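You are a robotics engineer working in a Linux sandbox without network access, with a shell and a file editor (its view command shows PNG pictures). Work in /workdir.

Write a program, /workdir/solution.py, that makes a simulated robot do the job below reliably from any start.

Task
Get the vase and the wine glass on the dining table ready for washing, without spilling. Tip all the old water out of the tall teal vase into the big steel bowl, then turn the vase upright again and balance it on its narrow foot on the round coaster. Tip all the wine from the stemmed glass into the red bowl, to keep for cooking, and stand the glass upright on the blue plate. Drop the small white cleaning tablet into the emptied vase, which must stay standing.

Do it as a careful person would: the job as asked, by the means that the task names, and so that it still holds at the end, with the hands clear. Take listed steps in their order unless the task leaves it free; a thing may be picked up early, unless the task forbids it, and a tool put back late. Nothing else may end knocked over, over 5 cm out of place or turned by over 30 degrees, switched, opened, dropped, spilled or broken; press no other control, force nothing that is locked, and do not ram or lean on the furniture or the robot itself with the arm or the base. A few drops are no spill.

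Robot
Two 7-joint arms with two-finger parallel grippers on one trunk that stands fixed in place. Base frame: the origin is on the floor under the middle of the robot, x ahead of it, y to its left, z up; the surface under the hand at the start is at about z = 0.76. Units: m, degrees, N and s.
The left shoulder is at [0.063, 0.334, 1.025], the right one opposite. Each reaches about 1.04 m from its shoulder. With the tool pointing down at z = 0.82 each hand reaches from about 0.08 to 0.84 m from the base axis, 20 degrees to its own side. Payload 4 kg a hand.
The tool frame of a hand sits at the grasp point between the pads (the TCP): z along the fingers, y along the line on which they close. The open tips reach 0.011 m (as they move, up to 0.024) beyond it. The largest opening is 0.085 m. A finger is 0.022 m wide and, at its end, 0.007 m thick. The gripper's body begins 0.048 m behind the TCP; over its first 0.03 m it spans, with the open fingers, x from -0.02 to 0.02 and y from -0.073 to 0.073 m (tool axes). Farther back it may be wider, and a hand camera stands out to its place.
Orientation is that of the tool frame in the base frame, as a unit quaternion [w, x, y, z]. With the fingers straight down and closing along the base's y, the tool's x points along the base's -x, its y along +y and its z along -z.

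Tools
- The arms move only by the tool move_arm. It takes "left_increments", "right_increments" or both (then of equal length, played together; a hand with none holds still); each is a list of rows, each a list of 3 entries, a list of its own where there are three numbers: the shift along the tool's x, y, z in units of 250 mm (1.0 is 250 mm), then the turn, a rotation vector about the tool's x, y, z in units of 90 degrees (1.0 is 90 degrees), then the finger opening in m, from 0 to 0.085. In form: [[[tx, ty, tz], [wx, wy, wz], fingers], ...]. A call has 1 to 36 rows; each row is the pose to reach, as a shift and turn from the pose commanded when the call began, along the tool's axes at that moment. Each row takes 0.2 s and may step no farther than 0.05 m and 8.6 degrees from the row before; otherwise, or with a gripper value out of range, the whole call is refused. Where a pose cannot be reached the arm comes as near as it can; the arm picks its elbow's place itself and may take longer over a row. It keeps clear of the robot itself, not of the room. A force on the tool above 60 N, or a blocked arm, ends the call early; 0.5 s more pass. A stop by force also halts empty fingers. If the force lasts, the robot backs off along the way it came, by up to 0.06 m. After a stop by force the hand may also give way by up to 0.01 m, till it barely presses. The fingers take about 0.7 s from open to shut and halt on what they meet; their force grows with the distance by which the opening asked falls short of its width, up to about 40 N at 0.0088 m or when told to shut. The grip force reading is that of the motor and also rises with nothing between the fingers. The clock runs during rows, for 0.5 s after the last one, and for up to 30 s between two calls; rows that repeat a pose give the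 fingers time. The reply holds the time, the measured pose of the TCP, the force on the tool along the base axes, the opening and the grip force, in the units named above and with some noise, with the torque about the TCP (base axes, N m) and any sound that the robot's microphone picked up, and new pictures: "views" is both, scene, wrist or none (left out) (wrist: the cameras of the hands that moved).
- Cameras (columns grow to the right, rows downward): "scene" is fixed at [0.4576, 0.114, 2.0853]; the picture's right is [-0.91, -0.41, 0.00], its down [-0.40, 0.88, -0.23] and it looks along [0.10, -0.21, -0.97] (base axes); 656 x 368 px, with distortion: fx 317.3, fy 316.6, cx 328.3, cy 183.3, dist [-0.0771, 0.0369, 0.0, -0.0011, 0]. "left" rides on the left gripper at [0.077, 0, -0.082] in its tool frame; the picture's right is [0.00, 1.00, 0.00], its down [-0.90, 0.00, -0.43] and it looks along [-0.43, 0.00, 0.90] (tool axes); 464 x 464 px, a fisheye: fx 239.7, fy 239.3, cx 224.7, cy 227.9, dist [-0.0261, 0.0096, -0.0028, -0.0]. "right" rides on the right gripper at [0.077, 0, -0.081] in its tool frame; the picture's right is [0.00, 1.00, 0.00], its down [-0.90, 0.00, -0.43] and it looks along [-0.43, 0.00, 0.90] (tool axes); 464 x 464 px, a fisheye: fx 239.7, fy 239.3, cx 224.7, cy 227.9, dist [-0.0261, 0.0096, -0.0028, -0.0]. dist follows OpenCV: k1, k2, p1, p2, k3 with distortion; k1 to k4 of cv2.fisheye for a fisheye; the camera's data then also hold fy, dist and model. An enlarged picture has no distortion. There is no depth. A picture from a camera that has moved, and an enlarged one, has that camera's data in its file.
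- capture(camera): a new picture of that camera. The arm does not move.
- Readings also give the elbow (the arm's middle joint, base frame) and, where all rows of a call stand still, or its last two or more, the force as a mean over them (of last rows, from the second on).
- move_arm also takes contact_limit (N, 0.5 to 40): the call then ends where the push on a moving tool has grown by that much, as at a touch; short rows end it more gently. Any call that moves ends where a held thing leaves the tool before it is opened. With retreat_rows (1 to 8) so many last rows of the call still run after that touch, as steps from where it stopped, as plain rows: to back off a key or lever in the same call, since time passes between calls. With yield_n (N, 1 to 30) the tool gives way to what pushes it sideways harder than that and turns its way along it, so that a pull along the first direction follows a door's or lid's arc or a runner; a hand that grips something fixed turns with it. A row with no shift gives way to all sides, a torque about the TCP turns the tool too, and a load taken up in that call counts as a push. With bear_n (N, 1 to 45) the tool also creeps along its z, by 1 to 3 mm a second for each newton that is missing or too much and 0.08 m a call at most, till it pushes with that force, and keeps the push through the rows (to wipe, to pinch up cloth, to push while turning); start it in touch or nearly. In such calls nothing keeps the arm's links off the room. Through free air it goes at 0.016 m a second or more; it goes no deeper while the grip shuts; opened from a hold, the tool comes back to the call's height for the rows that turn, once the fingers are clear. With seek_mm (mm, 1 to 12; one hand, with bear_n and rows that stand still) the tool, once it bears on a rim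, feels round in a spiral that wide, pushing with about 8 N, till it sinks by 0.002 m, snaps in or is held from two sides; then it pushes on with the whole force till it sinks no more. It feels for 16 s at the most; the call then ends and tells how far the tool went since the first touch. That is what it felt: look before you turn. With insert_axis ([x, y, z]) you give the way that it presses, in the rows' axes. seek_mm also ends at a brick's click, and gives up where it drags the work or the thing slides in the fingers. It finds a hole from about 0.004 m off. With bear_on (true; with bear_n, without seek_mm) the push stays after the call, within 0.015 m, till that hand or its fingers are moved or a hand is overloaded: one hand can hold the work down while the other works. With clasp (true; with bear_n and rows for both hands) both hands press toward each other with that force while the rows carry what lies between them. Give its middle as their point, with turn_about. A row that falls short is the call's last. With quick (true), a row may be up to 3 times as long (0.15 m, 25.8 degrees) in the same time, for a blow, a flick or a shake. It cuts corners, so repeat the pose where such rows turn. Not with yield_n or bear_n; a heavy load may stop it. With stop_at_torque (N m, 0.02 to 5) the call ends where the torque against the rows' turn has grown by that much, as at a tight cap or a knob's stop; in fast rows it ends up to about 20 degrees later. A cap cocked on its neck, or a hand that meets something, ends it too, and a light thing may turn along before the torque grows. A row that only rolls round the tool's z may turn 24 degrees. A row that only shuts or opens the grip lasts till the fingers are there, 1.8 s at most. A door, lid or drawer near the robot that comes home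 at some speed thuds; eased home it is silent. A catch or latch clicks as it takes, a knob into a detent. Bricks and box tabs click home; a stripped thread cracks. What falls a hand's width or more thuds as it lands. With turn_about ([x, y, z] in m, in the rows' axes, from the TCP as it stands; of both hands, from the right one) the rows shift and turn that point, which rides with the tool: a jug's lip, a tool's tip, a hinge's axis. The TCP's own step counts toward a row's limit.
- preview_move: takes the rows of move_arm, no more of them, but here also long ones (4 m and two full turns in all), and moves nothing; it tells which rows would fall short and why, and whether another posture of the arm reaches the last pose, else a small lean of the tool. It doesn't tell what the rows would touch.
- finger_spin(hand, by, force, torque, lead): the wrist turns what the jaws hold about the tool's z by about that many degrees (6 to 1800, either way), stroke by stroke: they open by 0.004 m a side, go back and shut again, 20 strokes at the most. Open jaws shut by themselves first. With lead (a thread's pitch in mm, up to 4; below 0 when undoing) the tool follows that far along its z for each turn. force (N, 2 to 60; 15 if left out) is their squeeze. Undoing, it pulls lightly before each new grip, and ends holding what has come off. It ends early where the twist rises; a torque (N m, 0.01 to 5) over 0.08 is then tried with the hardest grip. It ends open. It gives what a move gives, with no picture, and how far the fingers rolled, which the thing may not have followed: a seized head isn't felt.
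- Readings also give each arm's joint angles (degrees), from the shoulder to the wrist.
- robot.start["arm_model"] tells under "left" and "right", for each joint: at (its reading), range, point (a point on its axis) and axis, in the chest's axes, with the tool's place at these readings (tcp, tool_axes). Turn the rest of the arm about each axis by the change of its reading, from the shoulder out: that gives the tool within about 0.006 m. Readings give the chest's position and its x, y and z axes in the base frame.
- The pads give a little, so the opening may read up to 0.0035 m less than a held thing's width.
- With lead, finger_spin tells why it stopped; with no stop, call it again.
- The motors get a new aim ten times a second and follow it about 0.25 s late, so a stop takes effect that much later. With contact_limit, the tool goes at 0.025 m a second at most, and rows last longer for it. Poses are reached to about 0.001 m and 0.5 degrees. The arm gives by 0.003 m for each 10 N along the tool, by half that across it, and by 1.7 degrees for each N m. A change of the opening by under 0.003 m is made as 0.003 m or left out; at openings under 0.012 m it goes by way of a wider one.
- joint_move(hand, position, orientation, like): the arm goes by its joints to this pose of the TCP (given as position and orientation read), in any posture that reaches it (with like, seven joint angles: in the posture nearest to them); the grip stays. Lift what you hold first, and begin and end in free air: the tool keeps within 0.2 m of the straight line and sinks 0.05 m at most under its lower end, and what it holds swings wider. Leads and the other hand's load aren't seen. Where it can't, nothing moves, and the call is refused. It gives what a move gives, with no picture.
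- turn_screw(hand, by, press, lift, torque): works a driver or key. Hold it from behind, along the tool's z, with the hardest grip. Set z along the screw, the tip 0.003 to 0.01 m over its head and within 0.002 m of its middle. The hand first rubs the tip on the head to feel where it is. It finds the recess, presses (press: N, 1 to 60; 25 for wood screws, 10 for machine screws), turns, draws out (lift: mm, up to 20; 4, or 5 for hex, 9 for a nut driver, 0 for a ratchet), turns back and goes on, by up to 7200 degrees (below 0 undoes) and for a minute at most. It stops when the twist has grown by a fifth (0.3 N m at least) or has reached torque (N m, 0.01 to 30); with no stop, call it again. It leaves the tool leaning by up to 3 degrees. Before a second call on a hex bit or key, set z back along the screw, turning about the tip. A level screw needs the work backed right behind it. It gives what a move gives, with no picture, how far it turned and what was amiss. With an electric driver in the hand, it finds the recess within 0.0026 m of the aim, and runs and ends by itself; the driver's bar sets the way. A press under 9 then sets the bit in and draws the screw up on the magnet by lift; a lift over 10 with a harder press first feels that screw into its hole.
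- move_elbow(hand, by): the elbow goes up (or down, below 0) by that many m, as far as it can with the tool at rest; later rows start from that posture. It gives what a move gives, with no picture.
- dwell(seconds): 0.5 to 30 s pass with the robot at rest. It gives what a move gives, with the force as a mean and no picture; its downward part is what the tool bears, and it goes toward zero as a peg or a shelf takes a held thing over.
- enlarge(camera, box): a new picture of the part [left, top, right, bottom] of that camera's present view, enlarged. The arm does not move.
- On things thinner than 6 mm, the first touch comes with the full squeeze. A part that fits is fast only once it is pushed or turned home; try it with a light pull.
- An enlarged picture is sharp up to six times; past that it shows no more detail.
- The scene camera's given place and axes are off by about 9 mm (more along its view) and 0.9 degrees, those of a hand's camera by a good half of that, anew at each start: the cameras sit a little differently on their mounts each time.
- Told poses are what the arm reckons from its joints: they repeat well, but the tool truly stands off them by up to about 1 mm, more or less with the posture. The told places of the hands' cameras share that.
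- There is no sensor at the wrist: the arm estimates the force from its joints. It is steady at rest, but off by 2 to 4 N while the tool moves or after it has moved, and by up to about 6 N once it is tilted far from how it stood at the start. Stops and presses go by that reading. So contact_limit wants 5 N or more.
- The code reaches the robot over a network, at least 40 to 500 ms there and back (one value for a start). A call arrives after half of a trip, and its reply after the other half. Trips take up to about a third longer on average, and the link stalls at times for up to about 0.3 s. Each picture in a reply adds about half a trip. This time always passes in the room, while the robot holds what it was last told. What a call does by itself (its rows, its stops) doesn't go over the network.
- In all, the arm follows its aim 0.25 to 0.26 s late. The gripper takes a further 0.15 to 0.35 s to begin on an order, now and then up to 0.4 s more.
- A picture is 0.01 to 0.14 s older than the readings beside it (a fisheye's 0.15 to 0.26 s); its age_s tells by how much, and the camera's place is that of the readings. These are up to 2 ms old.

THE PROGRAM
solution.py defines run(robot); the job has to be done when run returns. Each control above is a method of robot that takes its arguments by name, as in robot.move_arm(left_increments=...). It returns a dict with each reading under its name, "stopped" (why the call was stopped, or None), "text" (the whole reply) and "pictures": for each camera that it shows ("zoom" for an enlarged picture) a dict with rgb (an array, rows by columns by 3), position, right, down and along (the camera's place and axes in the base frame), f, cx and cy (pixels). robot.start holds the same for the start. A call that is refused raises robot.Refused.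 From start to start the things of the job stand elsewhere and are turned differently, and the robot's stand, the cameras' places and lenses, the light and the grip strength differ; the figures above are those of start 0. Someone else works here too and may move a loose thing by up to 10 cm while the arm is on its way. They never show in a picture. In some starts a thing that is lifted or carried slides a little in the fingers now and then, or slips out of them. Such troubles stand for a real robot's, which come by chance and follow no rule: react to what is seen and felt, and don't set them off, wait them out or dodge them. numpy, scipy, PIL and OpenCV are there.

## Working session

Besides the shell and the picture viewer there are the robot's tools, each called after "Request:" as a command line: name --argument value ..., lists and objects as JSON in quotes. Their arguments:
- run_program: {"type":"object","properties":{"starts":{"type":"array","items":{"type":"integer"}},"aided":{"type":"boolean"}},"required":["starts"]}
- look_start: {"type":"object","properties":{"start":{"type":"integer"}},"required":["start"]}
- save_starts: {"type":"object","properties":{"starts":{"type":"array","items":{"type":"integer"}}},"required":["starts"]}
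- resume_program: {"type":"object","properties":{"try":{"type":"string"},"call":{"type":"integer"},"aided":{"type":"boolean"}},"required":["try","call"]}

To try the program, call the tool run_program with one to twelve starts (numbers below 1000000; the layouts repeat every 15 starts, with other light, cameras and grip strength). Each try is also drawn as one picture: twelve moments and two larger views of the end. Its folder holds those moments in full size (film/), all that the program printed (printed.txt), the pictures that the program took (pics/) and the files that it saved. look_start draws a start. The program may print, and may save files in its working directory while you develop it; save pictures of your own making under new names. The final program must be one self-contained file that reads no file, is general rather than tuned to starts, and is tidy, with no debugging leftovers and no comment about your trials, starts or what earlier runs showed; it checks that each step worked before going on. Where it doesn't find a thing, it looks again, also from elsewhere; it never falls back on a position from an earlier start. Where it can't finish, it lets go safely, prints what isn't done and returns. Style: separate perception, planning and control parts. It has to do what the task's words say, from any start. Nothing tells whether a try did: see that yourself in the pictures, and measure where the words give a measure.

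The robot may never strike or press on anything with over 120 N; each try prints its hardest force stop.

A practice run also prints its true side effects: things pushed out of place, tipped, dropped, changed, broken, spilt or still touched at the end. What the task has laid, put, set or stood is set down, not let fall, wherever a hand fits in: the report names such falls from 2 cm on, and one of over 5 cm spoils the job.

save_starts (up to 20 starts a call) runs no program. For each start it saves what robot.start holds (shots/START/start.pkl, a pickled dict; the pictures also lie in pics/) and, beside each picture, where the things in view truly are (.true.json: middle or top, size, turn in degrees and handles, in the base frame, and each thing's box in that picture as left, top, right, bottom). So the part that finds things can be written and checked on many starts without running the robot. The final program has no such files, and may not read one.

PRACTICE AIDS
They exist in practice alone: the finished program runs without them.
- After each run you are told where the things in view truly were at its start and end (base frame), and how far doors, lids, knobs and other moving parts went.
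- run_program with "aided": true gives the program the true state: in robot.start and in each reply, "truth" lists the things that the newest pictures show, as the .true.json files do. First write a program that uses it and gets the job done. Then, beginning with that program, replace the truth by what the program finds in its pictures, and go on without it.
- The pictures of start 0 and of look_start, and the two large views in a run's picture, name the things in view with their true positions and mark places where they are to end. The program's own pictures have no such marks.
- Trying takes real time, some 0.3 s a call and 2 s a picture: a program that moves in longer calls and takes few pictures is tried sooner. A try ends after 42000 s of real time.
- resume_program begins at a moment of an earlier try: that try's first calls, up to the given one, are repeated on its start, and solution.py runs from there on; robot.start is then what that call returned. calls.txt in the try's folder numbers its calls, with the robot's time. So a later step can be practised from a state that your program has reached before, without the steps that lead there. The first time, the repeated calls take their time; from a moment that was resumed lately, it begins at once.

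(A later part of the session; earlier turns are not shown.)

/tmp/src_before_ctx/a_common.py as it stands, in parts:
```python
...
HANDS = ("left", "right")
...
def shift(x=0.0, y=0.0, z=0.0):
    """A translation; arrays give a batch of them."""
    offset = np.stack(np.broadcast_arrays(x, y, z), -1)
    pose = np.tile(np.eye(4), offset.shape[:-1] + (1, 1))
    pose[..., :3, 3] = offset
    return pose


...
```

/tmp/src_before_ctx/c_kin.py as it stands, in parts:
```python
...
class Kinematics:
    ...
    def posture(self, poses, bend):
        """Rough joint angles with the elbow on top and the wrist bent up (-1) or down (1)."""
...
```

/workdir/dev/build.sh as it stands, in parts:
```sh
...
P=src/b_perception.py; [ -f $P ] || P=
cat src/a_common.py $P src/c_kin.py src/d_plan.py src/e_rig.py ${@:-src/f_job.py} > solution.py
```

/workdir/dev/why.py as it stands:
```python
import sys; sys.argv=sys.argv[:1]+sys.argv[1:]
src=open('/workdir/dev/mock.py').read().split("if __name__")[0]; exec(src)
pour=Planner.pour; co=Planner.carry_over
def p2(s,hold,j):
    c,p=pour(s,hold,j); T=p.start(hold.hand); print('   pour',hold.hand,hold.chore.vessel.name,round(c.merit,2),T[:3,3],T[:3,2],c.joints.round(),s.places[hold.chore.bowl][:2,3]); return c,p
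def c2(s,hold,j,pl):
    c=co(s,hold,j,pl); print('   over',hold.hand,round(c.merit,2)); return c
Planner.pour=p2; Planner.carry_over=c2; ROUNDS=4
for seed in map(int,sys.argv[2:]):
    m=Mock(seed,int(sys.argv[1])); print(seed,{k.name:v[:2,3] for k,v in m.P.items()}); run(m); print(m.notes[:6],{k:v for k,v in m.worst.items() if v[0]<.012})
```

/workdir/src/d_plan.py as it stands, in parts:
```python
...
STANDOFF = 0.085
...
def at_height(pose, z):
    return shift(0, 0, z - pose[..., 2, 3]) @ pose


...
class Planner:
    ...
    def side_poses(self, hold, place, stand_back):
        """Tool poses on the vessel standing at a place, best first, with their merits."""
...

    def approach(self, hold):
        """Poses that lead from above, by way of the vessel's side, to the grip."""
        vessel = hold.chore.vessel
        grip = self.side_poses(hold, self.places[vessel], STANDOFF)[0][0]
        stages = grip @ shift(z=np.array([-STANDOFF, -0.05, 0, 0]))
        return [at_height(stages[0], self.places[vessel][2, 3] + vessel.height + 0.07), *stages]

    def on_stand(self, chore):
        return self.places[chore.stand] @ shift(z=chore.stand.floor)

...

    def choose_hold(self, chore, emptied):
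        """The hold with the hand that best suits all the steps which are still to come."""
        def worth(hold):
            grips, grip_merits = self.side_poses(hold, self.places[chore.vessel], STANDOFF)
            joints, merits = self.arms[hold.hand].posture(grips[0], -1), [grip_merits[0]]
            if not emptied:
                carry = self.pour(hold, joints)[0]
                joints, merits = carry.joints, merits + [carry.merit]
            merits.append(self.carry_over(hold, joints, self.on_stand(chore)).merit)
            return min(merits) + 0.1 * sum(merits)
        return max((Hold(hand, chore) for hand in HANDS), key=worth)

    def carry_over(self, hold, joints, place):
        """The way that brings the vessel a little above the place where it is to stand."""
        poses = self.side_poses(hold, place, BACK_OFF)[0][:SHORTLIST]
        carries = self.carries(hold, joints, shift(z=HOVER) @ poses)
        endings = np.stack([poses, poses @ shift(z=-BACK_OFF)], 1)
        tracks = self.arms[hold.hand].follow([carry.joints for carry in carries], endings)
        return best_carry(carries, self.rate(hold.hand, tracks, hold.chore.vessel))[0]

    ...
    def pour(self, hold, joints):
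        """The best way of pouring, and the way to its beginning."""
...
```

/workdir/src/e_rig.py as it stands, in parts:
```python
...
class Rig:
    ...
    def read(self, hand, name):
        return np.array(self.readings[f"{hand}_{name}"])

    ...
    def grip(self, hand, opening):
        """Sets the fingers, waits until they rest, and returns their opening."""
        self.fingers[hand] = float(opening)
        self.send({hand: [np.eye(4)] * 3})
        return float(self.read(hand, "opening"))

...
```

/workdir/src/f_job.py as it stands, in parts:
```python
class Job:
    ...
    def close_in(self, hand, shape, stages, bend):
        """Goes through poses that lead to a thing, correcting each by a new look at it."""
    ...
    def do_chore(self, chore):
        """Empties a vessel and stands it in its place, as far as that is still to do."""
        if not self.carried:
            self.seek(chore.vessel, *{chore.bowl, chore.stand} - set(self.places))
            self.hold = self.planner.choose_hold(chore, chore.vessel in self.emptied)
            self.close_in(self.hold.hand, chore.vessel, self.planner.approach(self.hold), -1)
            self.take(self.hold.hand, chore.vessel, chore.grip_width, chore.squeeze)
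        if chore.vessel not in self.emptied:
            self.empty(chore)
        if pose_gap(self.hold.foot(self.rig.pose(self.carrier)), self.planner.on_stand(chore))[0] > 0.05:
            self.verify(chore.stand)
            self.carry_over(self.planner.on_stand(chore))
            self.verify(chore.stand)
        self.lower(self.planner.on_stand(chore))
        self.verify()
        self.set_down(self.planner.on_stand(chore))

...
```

```bash
cd /workdir && cat src/b_perception.py
```

```text
# ======================================================================================
# Perception
# ======================================================================================

# The part of the table within reach, as the ranges of x and y.
AREA = ((0.22, 1.12), (-0.8, 0.64))
GRAIN_PIXEL = 0.002
PATCH = 22
CONTOUR_POINTS = 48
PEAKS = 4
GLIMPSE = 0.06
CLEAR_SIGHT = 0.2
# The factor by which a slightly different place must fit better than the known one.
INERTIA = 2.5
# The rear ends of the pale strips on the open fingers, in the tool frame.
FINGER_MARKS = np.array([(FINGER_HALF_WIDTH, 0.0458, -0.0277), (FINGER_HALF_WIDTH, -0.0458, -0.0277)])
MARK_TOLERANCE = 0.00006
# How far each camera may sit from where it is said to: three shifts, then three turns.
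MOUNT_SPREAD = np.repeat([(0.004, 0.4), (0.004, 0.4), (0.012, 0.7)], 3, axis=1)


class View:
    """One picture and the camera that took it."""

    def __init__(self, camera, picture, mounts):
        self.camera, self.picture, self.mounts = camera, picture, mounts
        self.told_pose = shift(*picture["position"])
        self.told_pose[:3, :3] = np.transpose([picture[axis] for axis in ("right", "down", "along")])
        self.planes = cv2.split(np.asarray(picture["rgb"], np.float32))

    @property
    def pose(self):
        return self.told_pose @ self.mounts[self.camera]

    def project(self, points):
        """The columns and rows at which points (..., 3) appear; far outside where the lens can't see."""
        pose, lens = self.pose.astype(np.float32), self.picture
        x, y, z = np.moveaxis((points.astype(np.float32) - pose[:3, 3]) @ pose[:3, :3], -1, 0)
        radius = np.hypot(x, y) + 1e-9
        angle = np.arctan2(radius, z)
        k = [float(term) for term in lens["dist"]]
        if lens["model"] == "fisheye":
            seen, square = angle < 1.04, angle ** 2
            scale = angle / radius * (1 + square * (k[0] + square * (k[1] + square * (k[2] + square * k[3]))))
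            u, v = x * scale, y * scale
        else:
            seen = angle < 1.0
            x, y = x / np.maximum(z, 0.1), y / np.maximum(z, 0.1)
            square = x * x + y * y
            scale = 1 + square * (k[0] + square * (k[1] + square * k[4])) + 2 * (k[2] * y + k[3] * x)
            u, v = x * scale + k[3] * square, y * scale + k[2] * square
        return (np.where(seen, lens["f"] * u + lens["cx"], -999).astype(np.float32),
                np.where(seen, lens["fy"] * v + lens["cy"], -999).astype(np.float32))

    def sample(self, spots):
        """Red, green and blue at the spots (columns, rows); NaN outside the picture."""
        return np.array([cv2.remap(plane, *spots, cv2.INTER_LINEAR, borderValue=np.nan) for plane in self.planes])


def on_plane(camera, rays, axis, level):
    """Where rays, given in a camera's frame, reach a level along one of the axes."""
    eye, rays = camera[:3, 3], rays @ camera[:3, :3].T
    return eye + rays * (level - eye[axis]) / rays[:, axis, None]


def nudge(change):
    """The pose for a small change: three shifts, then three turns."""
    x, y, z, roll, pitch, yaw = np.moveaxis(change, -1, 0)
    return shift(x, y, z) @ turn("z", yaw) @ turn("y", pitch) @ turn("x", roll)


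def table_points(columns, rows):
    """The places on the table of pixels of a picture of its grain."""
    x, y = AREA[0][0] + GRAIN_PIXEL * columns, AREA[1][0] + GRAIN_PIXEL * rows
    return np.stack(np.broadcast_arrays(x, y, TABLE_Z), -1)


def grain(view):
    """The table's wood grain as if seen from straight above, and where the view shows it."""
    columns, rows = (np.arange((high - low) / GRAIN_PIXEL) for low, high in AREA)
    red, green, blue = np.nan_to_num(view.sample(view.project(table_points(columns, rows[:, None]))))
    wood = (red > 110) & (green > 0.72 * red) & (green < 1.05 * red) & (blue < 0.97 * green)
    wood = cv2.erode(cv2.medianBlur(wood.astype(np.uint8), 9), np.ones((7, 7))).astype(np.float32)
    shade = np.log(blue + green + 20) * wood
    detail = shade - wood * cv2.GaussianBlur(shade, (0, 0), 5) / (cv2.GaussianBlur(wood, (0, 0), 5) + 1e-6)
    return cv2.GaussianBlur(np.tanh(15 * detail), (0, 0), 1), cv2.blur(wood, (2 * PATCH, 2 * PATCH)) > 0.85


def match_grain(first, second, reach):
    """Pairs (n, 2, 3) of table places at which two pictures of the grain show the same patch."""
    pairs, border = [], PATCH + reach
    usable = (first[1] & second[1])[border:-border:PATCH, border:-border:PATCH]
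    for row, column in border + PATCH * np.argwhere(usable):
        fit = cv2.matchTemplate(second[0][row - border:row + border, column - border:column + border],
                                first[0][row - PATCH:row + PATCH, column - PATCH:column + PATCH],
                                cv2.TM_CCOEFF_NORMED)
        i, j = np.unravel_index(fit.argmax(), fit.shape)
        if fit[i, j] > 0.55 and 0 < min(i, j) and max(i, j) < 2 * reach:
            down, right = ((c - a) / (4 * b - 2 * a - 2 * c + 1e-9)
                           for a, b, c in (fit[i - 1:i + 2, j], fit[i, j - 1:j + 2]))
            pairs.append([(column, row), (column + j + right - reach, row + i + down - reach)])
    return table_points(*np.moveaxis(np.reshape(pairs, (-1, 2, 2)), -1, 0))


def mark_ray(views, lens, mark):
    """Where a hand's camera sees a mark on its open fingers, in its own frame, and how surely."""
    span = np.arange(-0.014, 0.016, 0.0002)
    points = transform(np.linalg.inv(lens), mark + np.stack(np.broadcast_arrays(0, span, span[:, None]), -1))
    brightness = np.mean([view.sample(view.project(transform(view.pose, points))) for view in views], (0, 1))
    strip = cv2.GaussianBlur(np.pad(np.ones((46, 25), np.float32), ((15, 0), (10, 10))), (0, 0), 2)
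    likeness = cv2.matchTemplate(np.log(np.nan_to_num(brightness) + 10), strip, cv2.TM_CCOEFF_NORMED)
    row, column = np.unravel_index(likeness.argmax(), likeness.shape)
    return points[[row + 15], column + 22], ramp(likeness.max(), 0.8, 0.9)


def ramp(value, low, high):
    return np.clip((value - low) / (high - low), 0, 1)


def teal(red, green, blue):
    return np.clip((green - red - np.maximum(0, blue - green)) / (green + 20), -0.15, 0.35)


def scarlet(red, green, blue):
    return ramp((red - green - 2 * np.maximum(0, green - blue)) / (red + 20), 0.05, 0.4)


def cobalt(red, green, blue):
    return ramp((blue - np.maximum(red, green)) / (blue + 20), 0.0, 0.15)


def grey(red, green, blue):
    return ramp(np.maximum(abs(red - blue), abs(green - blue)) / (red + 20), 0.3, 0.15)


def wooden(red, green, blue):
    return ramp(red, 50, 80) * ramp(green / (red + 1), 0.56, 0.64) * ramp(red - blue, -5, 10)


# Each of these tells, up to 1, how much four colours across a contour look like a thing's edge.

def colour_edge(colour, deep, inside, outside, beyond):
    return np.maximum(0, colour(*inside) - colour(*outside))


def vase_edge(deep, inside, outside, beyond):
    deep, inside, outside = teal(*deep), teal(*inside), teal(*outside)
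    return ramp(inside - outside, 0.03, 0.4) * ramp(np.maximum(deep, inside), 0, 0.1)


def steel_edge(deep, inside, outside, beyond):
    warmer = 2 * (outside[0] - inside[0]) - (outside[2] - inside[2])
    return ramp(warmer, 10, 70) * grey(*inside) * grey(*deep) * wooden(*outside)


def coaster_edge(deep, inside, outside, beyond):
    steps = np.diff(np.log([green + blue + 10 for _, green, blue in (deep, inside, outside, beyond)]), axis=0)
    shadow = np.clip((steps[0] + steps[2]) / 2, 0, None)
    return np.clip((steps[1] - shadow) / 0.12, -0.5, 1) * wooden(*inside) * wooden(*outside) * (1 - grey(*deep))


def glass_edge(deep, inside, outside, beyond):
    contrasts = np.array([(b - a) / (a + b + 40) for a, b in ((inside, outside), (outside, beyond))])
    edge, clutter = ramp((0.7 * abs(contrasts) + 0.3 * contrasts).mean(1), 0.03, 0.22)
    return edge * ramp(np.minimum(teal(*inside), teal(*outside)), 0.15, 0.05) - 0.8 * clutter


def tablet_edge(deep, inside, outside, beyond):
    paleness = np.array([blue / (red + 1) for red, _, blue in (inside, outside, beyond)])
    edge, glare = ramp(-np.diff(paleness, axis=0), 0.02, 0.16)
    return (edge - 0.8 * glare) * grey(*inside) * ramp(inside[1] / (outside[1] + 1), 0.6, 0.8) * wooden(*outside)


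def round_contour(outline, eyes):
    """Loops of points along the silhouette of a round thing, for eyes (n, 3) in its frame.

    Either half runs up the wall where the sight grazes it, and along a circle at each bend.
    """
    heights, radii = np.float32(outline).T
    x, y, z = eyes.T[..., None]
    away, slopes = np.hypot(x, y) + 1e-6, np.diff(radii) / np.diff(heights)
    grazing = np.arccos(np.clip((radii[1:] + slopes * (z - heights[1:])) / away, -1, 1))
    angles = np.hstack([0 * x, grazing.repeat(2, 1), 0 * x + np.pi])
    heights, radii = heights.repeat(2), radii.repeat(2)
    lengths = (radii[1:] * np.maximum(0, np.diff(angles)) + 1e-7
               + np.diff(heights) * abs(np.sin(angles[:, 1:])) * away / np.hypot(away, z - heights[1:]))
    ends = lengths.cumsum(1)
    marks = ends[:, -1:] * np.linspace(0, 1, CONTOUR_POINTS + 1, dtype=np.float32)[1::2]
    rows, piece = np.arange(len(eyes))[:, None], (marks[..., None] > ends[:, None]).sum(-1)
    rest = (ends[rows, piece] - marks) / lengths[rows, piece]
    height, radius, angle = (
        rest * values[rows, piece] + (1 - rest) * values[rows, piece + 1]
        for values in np.broadcast_arrays(heights, radii, angles))
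    height, radius = np.hstack([height, height[:, ::-1]]), np.hstack([radius, radius[:, ::-1]])
    angle = np.arctan2(y, x) + np.hstack([angle, -angle[:, ::-1]])
    return np.stack([radius * np.cos(angle), radius * np.sin(angle), height], -1)


def box_contour(size, eyes):
    """The same for a box: along the lower edges of the sides that show, else the upper ones."""
    corners = np.float32([(1, 1), (-1, 1), (-1, -1), (1, -1), (1, 1)]) * size[:2] / 2
    along = np.linspace(corners[:-1], corners[1:], CONTOUR_POINTS // 4 + 1, axis=1)[:, 1::2]
    middles = along.mean(1, keepdims=True).repeat(along.shape[1], 1).reshape(-1, 2)
    height = size[2] * np.where(eyes[:, :2] @ middles.T < (middles ** 2).sum(1), 0.95, 0.25)
    return np.stack(np.broadcast_arrays(*along.reshape(-1, 2).T, height), -1).astype(np.float32)


@dataclass(frozen=True)
class Looks:
    """How a thing is told in a picture.

    step is that of a search for it, noise the support that a view gives by chance, and witnesses
    the number of views that must show it at a new place.
    """
    contour: object
    edge: object
    step: float = 0.016
    noise: float = 0.02
    witnesses: int = 1


LOOKS = {
    STEEL_BOWL: Looks(partial(round_contour, STEEL_BOWL.outline[2:]), steel_edge),
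    RED_BOWL: Looks(partial(round_contour, RED_BOWL.outline), partial(colour_edge, scarlet)),
    PLATE: Looks(partial(round_contour, PLATE.outline), partial(colour_edge, cobalt)),
    COASTER: Looks(partial(round_contour, COASTER.outline), coaster_edge, step=0.008, noise=0.06),
    VASE: Looks(partial(round_contour, VASE.outline), vase_edge),
    GLASS: Looks(partial(round_contour, GLASS.outline[2:]), glass_edge, step=0.006, noise=0.06, witnesses=2),
    TABLET: Looks(partial(box_contour, TABLET_SIZE), tablet_edge, step=0.008, noise=0.08, witnesses=2),
}


def agreement(view, shape, poses, slack, pixels):
    """How well a view bears out each pose: about 1 where it shows the whole contour.

    Colours are compared across the contour, by slack (m) and some pixels to either side of it.
    """
    poses = poses.astype(np.float32)
    eyes = ((view.pose[:3, 3] - poses[:, None, :3, 3]) @ poses[:, :3, :3])[:, 0].astype(np.float32)
    points = LOOKS[shape].contour(eyes)
    spots = np.array(view.project(transform(poses, points)))
    across = (np.roll(spots, -1, -1) - np.roll(spots, 1, -1))[::-1] * np.float32([[[-1]], [[1]]])
    area = abs((across * (spots - spots.mean(-1, keepdims=True))).sum((0, 2))) / 4
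    reach = np.hypot(pixels, slack * view.picture["f"] / np.linalg.norm(points - eyes[:, None], axis=-1))
    across *= reach / (np.hypot(*across) + 1e-6)
    edges = LOOKS[shape].edge(*(view.sample(spots + side * across) for side in (-3, -1, 1, 3)))
    return np.nan_to_num(edges).mean(1).clip(0) ** 2 * ramp(area, 0, 100)


def support(views, shape, poses, slack=0.002):
    """How sure the views make it that the thing is at each pose."""
    batches = np.array_split(poses, 1 + len(poses) // 1000)
    return np.concatenate([sum(agreement(view, shape, batch, slack, 2.0) for view in views) for batch in batches])


def fit(views, shape, poses, slack=0.0005):
    """How exactly each of some neighbouring poses fits all the views that show the thing."""
    return np.prod([agreement(view, shape, poses, slack, 1.0) + GLIMPSE for view in views], 0)


def settled(shape, poses, places):
    """The poses put on whatever lies under them, and which of them leave the other things room."""
    poses, free = poses.copy(), np.ones(len(poses), bool)
    poses[:, 2, 3] = TABLE_Z
    for thing, place in places.items():
        distance = np.linalg.norm(poses[:, :2, 3] - place[:2, 3], axis=1)
        if thing.floor and not shape.floor and shape.widest < 0.1:
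            poses[distance < thing.rim, 2, 3] += thing.floor
        elif thing is not shape and (thing.widest > 0.09 or thing is VASE and not shape.floor):
            free &= distance > 0.8 * (thing.radius(shape.height) + shape.radius(thing.height))
    return poses, free


def search(views, shape, places):
    """The few places on the table that look most like the thing."""
    step = LOOKS[shape].step
    x, y = grid(*(np.arange(low, high, step) for low, high in AREA))
    if shape in places:
        near = np.hypot(x - places[shape][0, 3], y - places[shape][1, 3]) < 0.14
        x, y = x[near], y[near]
    poses, free = settled(shape, shift(x, y), places)
    scores, peaks = support(views, shape, poses, 0.8 * step) * free, []
    for _ in range(PEAKS):
        peaks.append(scores.argmax())
        scores[np.hypot(x - x[peaks[-1]], y - y[peaks[-1]]) < 0.03] = 0
    return list(poses[peaks])


def refine(views, shape, pose, places):
    """The best fit near a pose."""
    x, y, yaw = grid(*[(0, -1, 1, -2, 2)] * 2, (0, -1, 1, -2, 2, 3) if shape is TABLET else (0,))
    for step in np.geomspace(LOOKS[shape].step / 3, 0.0004, 6):
        poses = settled(shape, shift(step * x, step * y) @ pose @ turn("z", 11000 * step * yaw), places)[0]
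        pose = poses[fit(views, shape, poses, step).argmax()]
    return pose


class Eyes:
    """Takes pictures and finds the things in them."""

    def __init__(self, robot):
        self.robot = robot
        self.mounts = {camera: np.eye(4) for camera in CAMERAS}
        self.lenses = {view.camera: np.linalg.inv(tool_pose(robot.start, view.camera)) @ view.pose
                       for view in self.views_of(robot.start) if view.camera in HANDS}
        self.vase_bottoms = []

    def lens(self, hand):
        """The pose of a hand's camera in its tool frame."""
        return self.lenses[hand] @ self.mounts[hand]

    def views_of(self, reply):
        return [View(camera, picture, self.mounts) for camera, picture in reply["pictures"].items()]

    def capture(self, cameras):
        return [view for camera in cameras for view in self.views_of(self.robot.capture(camera=camera))]

    def calibrate(self, views):
        """Finds the cameras' true mounts, roughly and then finely.

        With them all views agree on where the grain lies, and the fingers show where they are.
        """
        for reach, marks in ((20, ()), (4, FINGER_MARKS)):
            grains, sightings = [grain(view) for view in views], []
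            for (a, first), (b, second) in itertools.combinations(zip(views, grains), 2):
                pairs = match_grain(first, second, reach)
                sightings.append([(view, transform(np.linalg.inv(view.pose), pairs[:, side]))
                                  for side, view in enumerate((a, b))])
            fingers = [(hand, mark, *mark_ray([view for view in views if view.camera == hand], self.lens(hand), mark))
                       for hand in HANDS for mark in marks]

            def misfits(shares):
                self.mounts.update(zip(CAMERAS, nudge(shares.reshape(3, 6) * MOUNT_SPREAD)))
                gaps = np.concatenate([on_plane(a.pose, first, 2, TABLE_Z) - on_plane(b.pose, second, 2, TABLE_Z)
                                       for (a, first), (b, second) in sightings]).ravel() / 0.002
                astray = [sureness * (on_plane(self.lens(hand), ray, 0, mark[0])[0] - mark) / MARK_TOLERANCE
                          for hand, mark, ray, sureness in fingers]
                return np.concatenate([gaps / (1 + (3 * gaps / reach) ** 2) ** 0.35, *astray, shares])

            misfits(optimize.least_squares(misfits, np.zeros(18), ftol=1e-5).x)

    def find(self, shape, views, places):
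        """Where the views show the thing standing, or None if they leave that open.

        A glimpse is enough to confirm the place where it was; a new place needs a clear sight.
        """
        looks, known = LOOKS[shape], places.get(shape, np.eye(4))
        poses = np.array([known] + [refine(views, shape, pose, places)
                                    for pose in (known, *search(views, shape, places))])
        poses = poses @ turn("z", 180 * (poses[:, :3, 0] @ known[:3, 0] < 0))
        jumps = np.linalg.norm((poses - known)[:, :2, 3], axis=1) > 0.015
        agreements = np.array([agreement(view, shape, poses, 0.002, 2.0) for view in views])
        scores = agreements.sum(0) - jumps * looks.noise * len(views) * (1 if shape in places else 2)
        scores[jumps & ((agreements > looks.noise).sum(0) < looks.witnesses)] = 0
        if jumps[scores.argmax()]:
            return poses[scores.argmax()] if scores.max() > CLEAR_SIGHT else None
        if scores.max() < GLIMPSE + looks.noise or shape not in places:
            return None
        fits = fit(views, shape, poses[~jumps])
        return poses[~jumps][fits.argmax()] if fits.max() > INERTIA * fits[0] else known

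    @staticmethod
    def measure_slide(view, gripped):
        """How far the vase has slid through the fingers from the pose in which it was gripped."""
        slides = np.arange(-0.004, 0.04, 0.001)
        return slides[fit([view], VASE, gripped @ shift(z=-slides), 0.001).argmax()]

    def sees_tablet_in(self, view, vase):
        """Whether a view down the vase's neck shows a pale patch that the first such view did not."""
        span = np.arange(-0.04, 0.041, 0.002)
        bottom = transform(vase, np.transpose(grid(span, span, TABLET.height))).reshape(len(span), -1, 3)
        self.vase_bottoms.append(np.log(view.sample(view.project(bottom))[0] + 20))
        change = ndimage.median_filter(self.vase_bottoms[-1] - self.vase_bottoms[0], 7)
        return change.max() - np.median(change) > 0.2
```

```bash
cd /workdir && cat dev/mock.py; nproc
```

```text
"""Kinematic mock: python3 dev/mock.py first last [mode]; mode 0 = real layouts, 1 = things jittered, 2 = + moved on the way"""
exec(open('/workdir/dev/load.py').read())
exec(compile(open('/workdir/src/f_job.py').read(),'/workdir/src/f_job.py','exec'))
import traceback
def free(P,sh,xy,gap=.02):
    if not(.35<xy[0]<.92 and -.62<xy[1]<.42): return False
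    return all(np.linalg.norm(P[o][:2,3]-xy)>o.widest+sh.widest+gap for o in P if o is not sh)
class Mock:
    class Refused(Exception): pass
    def __init__(s,seed,mode):
        th,st=layout(seed%20,globals()); s.rng=np.random.default_rng(seed)
        s.P={k:shift(*v,TABLE_Z) for k,v in th.items()}; s.P[TABLET]=s.P[TABLET]@turn('z',s.rng.uniform(0,180))
        if mode:
            for sh in s.P: s.jitter(sh,.05)
        s.move_at=s.rng.uniform(10,200,3) if mode>1 else []
        s.arms={h:Kinematics(st,h) for h in HANDS}; s.q={h:np.array(st[h+'_joint angles'],float) for h in HANDS}
        s.op={h:OPEN for h in HANDS}; s.held={}; s.t=0; s.worst={}; s.notes=[]; s.pics=0; s.calls=0; s.twist=0; s.falls={}
        s.start=dict(st); s.start.update(s.reply()); s.start['pictures']={}
    def jitter(s,sh,r):
        for _ in range(50):
            a=s.rng.uniform(0,7); d=s.rng.uniform(r/2,r)*np.array([np.cos(a),np.sin(a)])
            if free(s.P,sh,s.P[sh][:2,3]+d): s.P[sh]=shift(*d)@s.P[sh]; return True
    def reply(s):
        r={'stopped':None,'time':s.t}; s.calls+=1
        for h in HANDS:
            T=s.arms[h].forward(s.q[h])[0]
            r.update({h+'_position':T[:3,3],h+'_orientation':np.roll(Rotation.from_matrix(T[:3,:3]).as_quat(),1),h+'_joint angles':s.q[h],h+'_opening':s.op[h],h+'_grasp_force':20. if h in s.held else 0,h+'_force':np.array([0,0,-9. if h in s.held and s.held[h][0] is VASE else 0]),h+'_wrist_torque':np.zeros(3)})
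            if h in s.held and s.held[h][0] is VASE:
                l=np.linalg.inv(s.P[VASE])@s.arms[other(h)].forward(s.q[other(h)])[0]
                r[h+'_wrist_torque']=T[:3,2]*max(0,VASE.radius(l[2,3])+.011-np.hypot(*l[:2,3]))*70
        return r
    def where(s): return '>'.join(f.name for f in traceback.extract_stack() if f.name in vars(Job) and f.name not in('run','attempt','do_chore'))
    def note(s,key,v,w):
        if v<s.worst.get(key,(9,))[0]: s.worst[key]=(round(float(v),3),w,round(s.t))
    def step(s,w):
        sp={}
        for h in HANDS:
            T=s.arms[h].forward(s.q[h])[0]; o=s.op[h]/2
            tip=.011+.013*(1-(s.op[h]/OPEN)**2)
            fing=np.array([(x,sg*(o+y),z,r) for sg in(1,-1) for x in(-.007,.007) for y,z,r in((.004,tip-.004,.004),(.005,tip-.02,.005),(.012,tip-.045,.01))])
            sp[h]=s.arms[h].spheres(s.q[h],fing)
            if h in s.held: s.P[s.held[h][0]]=T@s.held[h][1]
            s.note('ceil',CEILING_Z+.04-(sp[h][:,2]+sp[h][:,3]).max(),w)
            s.note('room',clearance(sp[h][:-12],np.array(SURROUNDINGS[:2]+[(1.08,0,.11,1.04)]+SURROUNDINGS[3:])),w)
        s.note('arms',separation(sp['left'],sp['right']),w)
        held={v[0]:h for h,v in s.held.items()}
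        def dist(sh,pts):
            l=transform(np.linalg.inv(s.P[sh]),pts[:,:3]); hh=np.linspace(0,sh.height,30); r=np.hypot(l[:,0],l[:,1])
            d=np.hypot(np.maximum(r[:,None]-sh.radius(hh),0),l[:,2:3]-hh).min(1); return (d-pts[:,3]).min()
        for sh in s.P:
            for h in HANDS:
                if held.get(sh)==h: continue
                target=('close_in' in w or 'let_go' in w or 'empty' in w or 'pick' in w or w=='take' or 'tablet' in w) and sh in(VASE,GLASS,TABLET)
                if not ((sh is VASE and ('lay_fingers' in w or 'tip_out' in w or w.endswith('empty'))and sh in held) or (sh in(VASE,GLASS) and ('let_go' in w or 'take' in w or 'close_in' in w) and np.linalg.norm(s.arms[h].forward(s.q[h])[0][:2,3]-s.P[sh][:2,3])<.03)): s.note('thing',dist(sh,sp[h][:-12] if target else sp[h]),w+' '+h+' '+sh.name)
            for v in held:
                if v is not sh and v is not TABLET and not(('set_down' in w or 'lower' in w) and sh in(COASTER,PLATE)):
                    s.note('load',dist(sh,place_spheres(s.P[v]@heading(0,0,0,0),vessel_spheres(v))),w+' '+v.name+' '+sh.name)
        for ch in (WATER,WINE):
            T=s.P[ch.vessel]; tilt=np.degrees(np.arccos(np.clip(T[2,2],-1,1)))
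            if 65<tilt:
                dn=np.array([0,0,-1.])+T[:3,2]*T[2,2]; lip=(T@shift(z=ch.vessel.height))[:3,3]+dn/np.linalg.norm(dn)*ch.vessel.rim
                s.falls.setdefault(ch.vessel.name,[]).append((tilt,lip[2]-TABLE_Z-ch.bowl.height,np.linalg.norm(lip[:2]-s.P[ch.bowl][:2,3])))
        for i,t in enumerate(s.move_at):
            if s.t>t:
                s.move_at[i]=1e9; sh=THINGS[s.rng.integers(7)]
                if sh not in held and free(s.P,sh,s.P[sh][:2,3],0) and 'tip_out' not in w:
                    old=s.P[sh]; s.jitter(sh,.1)
                    if min(dist(sh,sp[h]) for h in HANDS)<.05: s.P[sh]=old
                    else: s.notes.append(f'moved {sh.name} in {w}')
    def move_arm(s,left_increments=None,right_increments=None,contact_limit=None,**k):
        rows={h:r for h,r in zip(HANDS,(left_increments,right_increments)) if r}; w=s.where()
        T0={h:s.arms[h].forward(s.q[h])[0] for h in rows}; n=len(next(iter(rows.values()))); assert 1<=n<=36
        G={}
        for h,r in rows.items():
            G[h]=[T0[h]]
            for t,v,f in r:
                D=shift(*np.array(t)*.25); D[:3,:3]=Rotation.from_rotvec(np.array(v)*90,degrees=True).as_matrix(); G[h].append(T0[h]@D)
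                d,a=pose_gap(G[h][-2],G[h][-1]); assert d<=.05 and a<=8.6 and 0<=f<=OPEN,(d,a,f,w)
        stop=None
        for i in range(n):
            dt=.2; short=False
            for h in rows:
                A=s.arms[h]; q=A.follow(s.q[h],G[h][i+1][None,None],6)[0,0]
                if (np.minimum(q-A.low,A.high-q)+ELBOW_RELIEF).min()<0 or pose_gap(A.forward(q)[0],G[h][i+1])[0]>.003:
                    s.notes.append(f'SHORT {h} {w} {q.round()}'); short=True
                else: s.q[h]=q
                if contact_limit: dt=max(dt,pose_gap(G[h][i],G[h][i+1])[0]/.025)
                f=rows[h][i][2]; T=G[h][i+1]
                if h not in s.held:
                    s.op[h]=f
                    for sh,hh,wd in ((VASE,.274,.078),(GLASS,.114,.072),(TABLET,.026,.026)):
                        if sh in s.P and np.linalg.norm((s.P[sh]@shift(z=hh)-T)[:3,3])<.022 and sh not in [v[0] for v in s.held.values()]:
                            if sh is TABLET and abs(T[:3,1]@s.P[sh][:3,0])>.7: wd=.036
                            if f<wd: s.held[h]=(sh,np.linalg.inv(T)@s.P[sh],wd); s.op[h]=wd
                elif f>s.held[h][2]:
                    sh=s.held.pop(h)[0]; s.op[h]=f
                    if sh is TABLET: s.notes.append(f'tablet off {np.linalg.norm((s.P[sh]-s.P[VASE])[:2,3]):.3f}'); del s.P[sh]
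            s.t+=dt; s.step(w)
            for h in rows:
                if contact_limit and h in s.held and s.held[h][0] is not TABLET:
                    T=s.P[s.held[h][0]]; fl=max([0]+[o.floor for o in (COASTER,PLATE) if np.linalg.norm((s.P[o]-T)[:2,3])<.05])
                    if T[2,3]<TABLE_Z+fl: stop='force'
            if short or stop: break
        s.t+=.9; r=s.reply(); r['stopped']=stop; return r
    def joint_move(s,hand,position,orientation,like):
        A=s.arms[hand]; tr=np.linspace(s.q[hand],like,15); p=A.forward(tr)[0][:,:3,3]; w=s.where()
        line=np.linspace(p[0],p[-1],50)
        if np.linalg.norm(p[:,None]-line,axis=-1).min(1).max()>.2 or p[:,2].min()<min(p[0,2],p[-1,2])-.05: raise s.Refused('no way')
        assert (np.minimum(tr[-1]-A.low,A.high-tr[-1])+ELBOW_RELIEF).min()>=0,(tr[-1],w)
        for q in tr: s.q[hand]=q; s.t+=(1.5+abs(tr[-1]-tr[0]).max()/22)/15; s.step(w)
        return s.reply()
    def dwell(s,seconds): s.t+=seconds+.3; return s.reply()
class MockEyes:
    def __init__(s,robot): s.robot=robot; s.vase_bottoms=[]
    def views_of(s,r): return []
    def capture(s,c): s.robot.pics+=len(c); s.robot.t+=.4*len(c); return [None]*len(c)
    def calibrate(s,v): pass
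    def find(s,shape,views,places,*a,**k):
        T=s.robot.P.get(shape)
        return T if T is None or shape is TABLET else shift(*T[:3,3])
    def measure_slide(s,*a): return 0.
    def sees_tablet_in(s,*a): s.vase_bottoms.append(0); return TABLET not in s.robot.P
Eyes=MockEyes
if __name__=='__main__':
    mode=int(sys.argv[3]) if len(sys.argv)>3 else 0
    for seed in range(int(sys.argv[1]),int(sys.argv[2])):
        m=Mock(seed,mode); t0=time.time()
        try: run(m)
        except Exception: traceback.print_exc()
        fl={k:np.array(v) for k,v in m.falls.items()}
        print(seed,f't {m.t:.0f} calls {m.calls} pics {m.pics} cpu {time.time()-t0:.0f}',*[f"{k[:4]} tilt {v[:,0].max():.0f} h {v[:,1].max():.2f}/{v[v[:,0]>80,1].max():.2f}/{v[v[:,0]>95,1].max():.2f} off {v[:,2].max():.3f}" for k,v in fl.items()],{k:v for k,v in m.worst.items() if v[0]<.012},m.notes,flush=True)
2
```

```bash
cd /workdir && python3 - <<'E'
import re
p='src/d_plan.py'; s=open(p).read()
old=s[s.index('    def approach(self, hold):'):s.index('    def on_stand(self, chore):')]
new='''    def approach(self, vessel, grip):
        """Poses that lead from above, by way of the vessel's side, to the grip."""
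        stages = grip @ shift(z=np.array([-STANDOFF, -0.05, 0, 0]))
        return [at_height(stages[0], self.places[vessel][2, 3] + vessel.height + 0.07), *stages]

'''
s=s.replace(old,new)
old=s[s.index('    def choose_hold(self, chore, emptied):'):s.index('    def carry_over(self, hold, joints, place):')]
new='''    def rate_grip(self, hold, grip, grip_merit, emptied):
        """The merit of a grip together with all the steps that are still to come."""
        joints, merits = self.arms[hold.hand].posture(grip, -1), [grip_merit]
        if not emptied:
            carry = self.pour(hold, joints)[0]
            joints, merits = carry.joints, merits + [carry.merit]
        merits.append(self.carry_over(hold, joints, self.on_stand(hold.chore)).merit)
        return min(merits) + 0.1 * sum(merits)

    def choose_hold(self, chore, emptied):
        """The best hold and the tool's pose for taking it, with either hand and from two sides."""
        options = []
        for hold in (Hold(hand, chore) for hand in HANDS):
            grips, merits = self.side_poses(hold, self.places[chore.vessel], STANDOFF)
            other_side = np.argmax(grips[:, :3, 2] @ grips[0, :3, 2] < 0.6)
            options += [(hold, grips[i], merits[i]) for i in (0, other_side)]
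        return max(options, key=lambda option: self.rate_grip(*option, emptied))[:2]

'''
s=s.replace(old,new)
open(p,'w').write(s)
p='src/f_job.py'; s=open(p).read()
s=s.replace('''            self.hold = self.planner.choose_hold(chore, chore.vessel in self.emptied)
            self.close_in(self.hold.hand, chore.vessel, self.planner.approach(self.hold), -1)
''','''            self.hold, grip = self.planner.choose_hold(chore, chore.vessel in self.emptied)
            self.close_in(self.hold.hand, chore.vessel, self.planner.approach(chore.vessel, grip), -1)
''')
open(p,'w').write(s)
E
export OMP_NUM_THREADS=1 OPENBLAS_NUM_THREADS=1; python3 dev/why.py 2 105 185 199 2>&1 | cut -c1-250
```

```text
105 {'vase': array([0.679, 0.145]), 'steel bowl': array([ 0.701, -0.181]), 'coaster': array([ 0.503, -0.141]), 'wine glass': array([ 0.37 , -0.333]), 'red bowl': array([ 0.675, -0.515]), 'blue plate': array([ 0.422, -0.513]), 'tablet': array([0.517, 
   pour left vase 0.5 [ 0.369 -0.183  1.245] [ 0. -1.  0.] [ 19.  17. -17. 110.  70. -59. -47.] [ 0.701 -0.181]
   over left 1.02
   pour left vase 0.43 [ 0.369 -0.183  1.245] [ 0. -1.  0.] [-12.  29. -64. 109.  75. -38. -38.] [ 0.701 -0.181]
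   over left 1.01
   pour right vase 0.66 [ 0.393 -0.124  1.132] [0.174 0.985 0.   ] [-12.  22.  10. 132.  98. -98. -25.] [ 0.701 -0.181]
   over right 0.84
   pour right vase 0.7 [ 0.393 -0.124  1.132] [0.174 0.985 0.   ] [-39.  25. -25. 131. 100. -84. -27.] [ 0.701 -0.181]
   over right 0.98
   pour right vase 0.69 [ 0.393 -0.124  1.132] [0.174 0.985 0.   ] [-36.  24. -21. 131. 100. -86. -27.] [ 0.701 -0.181]
   over right 0.98
   pour left wine glass -0.65 [ 0.613 -0.49   0.994] [0.342 0.94  0.   ] [  74.   77.    9.   14. -101. -107.   88.] [ 0.675 -0.515]
   over left -0.69
   pour left wine glass -0.61 [ 0.637 -0.48   0.994] [0.643 0.766 0.   ] [ 75.  80.  73.  15.  12.  74. -85.] [ 0.675 -0.515]
   over left -0.22
   pour right wine glass -1.03 [ 0.643 -0.456  0.994] [0.866 0.5   0.   ] [  -3.   70.   64.  113. -320. -130.  -48.] [ 0.675 -0.515]
   over right -1.01
   pour right wine glass 0.97 [ 0.644 -0.474  0.994] [0.766 0.643 0.   ] [-48.  54.  -4.  98.  87. -85. -28.] [ 0.675 -0.515]
   over right 0.82
   pour right wine glass 0.97 [ 0.644 -0.474  0.994] [0.766 0.643 0.   ] [-52.  55. -11.  98.  90. -80. -28.] [ 0.675 -0.515]
   over right 0.82
The job is done.
['tablet off 0.003'] {}
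185 {'vase': array([0.629, 0.108]), 'steel bowl': array([ 0.703, -0.153]), 'coaster': array([ 0.505, -0.164]), 'wine glass': array([ 0.379, -0.273]), 'red bowl': array([ 0.689, -0.519]), 'blue plate': array([ 0.435, -0.446]), 'tablet': array([0.525, 
   pour left vase 0.49 [ 0.371 -0.155  1.252] [ 0. -1.  0.] [ -9.  21. -49. 110.  77. -51. -46.] [ 0.703 -0.153]
   over left 1.02
   pour left vase 0.53 [ 0.371 -0.155  1.252] [ 0. -1.  0.] [ 17.  15. -15. 111.  73. -63. -50.] [ 0.703 -0.153]
   over left 1.02
   pour right vase 0.67 [ 0.395 -0.096  1.131] [0.174 0.985 0.   ] [-44.  27. -39. 132.  96. -74. -27.] [ 0.703 -0.153]
   over right 0.97
   pour right vase 0.62 [ 0.395 -0.096  1.131] [0.174 0.985 0.   ] [ -8.  22.   9. 133.  94. -95. -25.] [ 0.703 -0.153]
   over right 0.81
   pour right vase 0.67 [ 0.395 -0.096  1.131] [0.174 0.985 0.   ] [-63.  48. -75. 131. 103. -44. -32.] [ 0.703 -0.153]
A step did not work: the tablet has been moved
   over right 0.97
   pour left wine glass -0.66 [ 0.651 -0.485  0.994] [0.643 0.766 0.   ] [ 72.  85.  -4.  14. -87. -98.  81.] [ 0.689 -0.519]
   over left -0.62
   pour left wine glass -0.76 [ 0.63  -0.488  0.994] [-0.5   -0.866  0.   ] [ 40.  76.   4.  12.  86. -80. -92.] [ 0.689 -0.519]
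   over left -0.4
   pour right wine glass -1.03 [ 0.657 -0.461  0.994] [0.866 0.5   0.   ] [  -2.   72.   65.  110. -323. -129.  -52.] [ 0.689 -0.519]
   over right -1.01
   pour right wine glass 0.95 [ 0.665 -0.474  0.994] [0.866 0.5   0.   ] [-43.  52.  -2. 106.  74. -82. -21.] [ 0.689 -0.519]
   over right 0.82
   pour right wine glass 0.96 [ 0.657 -0.479  0.994] [0.766 0.643 0.   ] [-49.  55.  -8.  95.  89. -81. -29.] [ 0.689 -0.519]
   over right 0.82
['moved tablet in empty>park>travel', 'tablet off 0.003'] {}
199 {'vase': array([0.51 , 0.017]), 'steel bowl': array([ 0.804, -0.122]), 'coaster': array([ 0.556, -0.104]), 'wine glass': array([ 0.522, -0.242]), 'red bowl': array([ 0.755, -0.503]), 'blue plate': array([ 0.49 , -0.485]), 'tablet': array([0.584, 
   pour left vase 0.1 [ 0.477 -0.181  1.264] [ 0.174 -0.985  0.   ] [ 23.  21.  -9.  99.  69. -54. -52.] [ 0.804 -0.122]
   over left 1.02
   pour left vase 0.07 [ 0.477 -0.181  1.264] [ 0.174 -0.985  0.   ] [ -4.  28. -48.  98.  74. -38. -45.] [ 0.804 -0.122]
   over left 1.01
   pour right vase 0.65 [ 0.493 -0.006  1.074] [0.342 0.94  0.   ] [ 12.  34.   8. 129.  65. -87. -18.] [ 0.804 -0.122]
   over right 0.99
   pour right vase 0.65 [ 0.493 -0.006  1.074] [0.342 0.94  0.   ] [  6.  34.   1. 129.  65. -83. -16.] [ 0.804 -0.122]
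   over right 0.99
   pour right vase 0.65 [ 0.493 -0.006  1.074] [0.342 0.94  0.   ] [ 15.  34.  13. 129.  65. -89. -19.] [ 0.804 -0.122]
   over right 0.98
   pour left wine glass -0.7 [ 0.698 -0.468  0.994] [0.5   0.866 0.   ] [  71.   78.    1.   14.  -90. -104.   89.] [ 0.755 -0.503]
   over left -0.65
   pour left wine glass -0.64 [ 0.698 -0.468  0.994] [0.5   0.866 0.   ] [  66.   78.   27.   15. -123.  -91.   89.] [ 0.755 -0.503]
   over left -0.6
   pour right wine glass 0.97 [ 0.731 -0.458  0.994] [0.866 0.5   0.   ] [-34.  54.   2.  97.  67. -80. -27.] [ 0.755 -0.503]
   over right 0.82
   pour right wine glass 0.62 [ 0.774 -0.456  0.994] [ 0.94  -0.342  0.   ] [  4.  51.  11. 111. -19. -70.  -2.] [ 0.755 -0.503]
   over right 0.82
A step did not work: the steel bowl has been moved
   pour left wine glass -0.7 [ 0.698 -0.468  0.994] [0.5   0.866 0.   ] [  71.   78.    1.   14.  -90. -104.   89.] [ 0.755 -0.503]
   over left -0.65
   pour left wine glass -0.64 [ 0.698 -0.468  0.994] [0.5   0.866 0.   ] [  66.   78.   27.   15. -123.  -91.   89.] [ 0.755 -0.503]
   over left -0.6
   pour right wine glass 0.97 [ 0.731 -0.458  0.994] [0.866 0.5   0.   ] [-34.  54.   2.  97.  67. -80. -27.] [ 0.755 -0.503]
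   over right 0.82
   pour right wine glass 0.62 [ 0.774 -0.456  0.994] [ 0.94  -0.342  0.   ] [  4.  51.  11. 111. -19. -70.  -2.] [ 0.755 -0.503]
   over right 0.82
   pour right wine glass 0.97 [ 0.731 -0.458  0.994] [0.866 0.5   0.   ] [-38.  55.  -5.  97.  70. -75. -25.] [ 0.755 -0.503]
   over right 0.82
['moved steel bowl in close_in', 'tablet off 0.003'] {}
```

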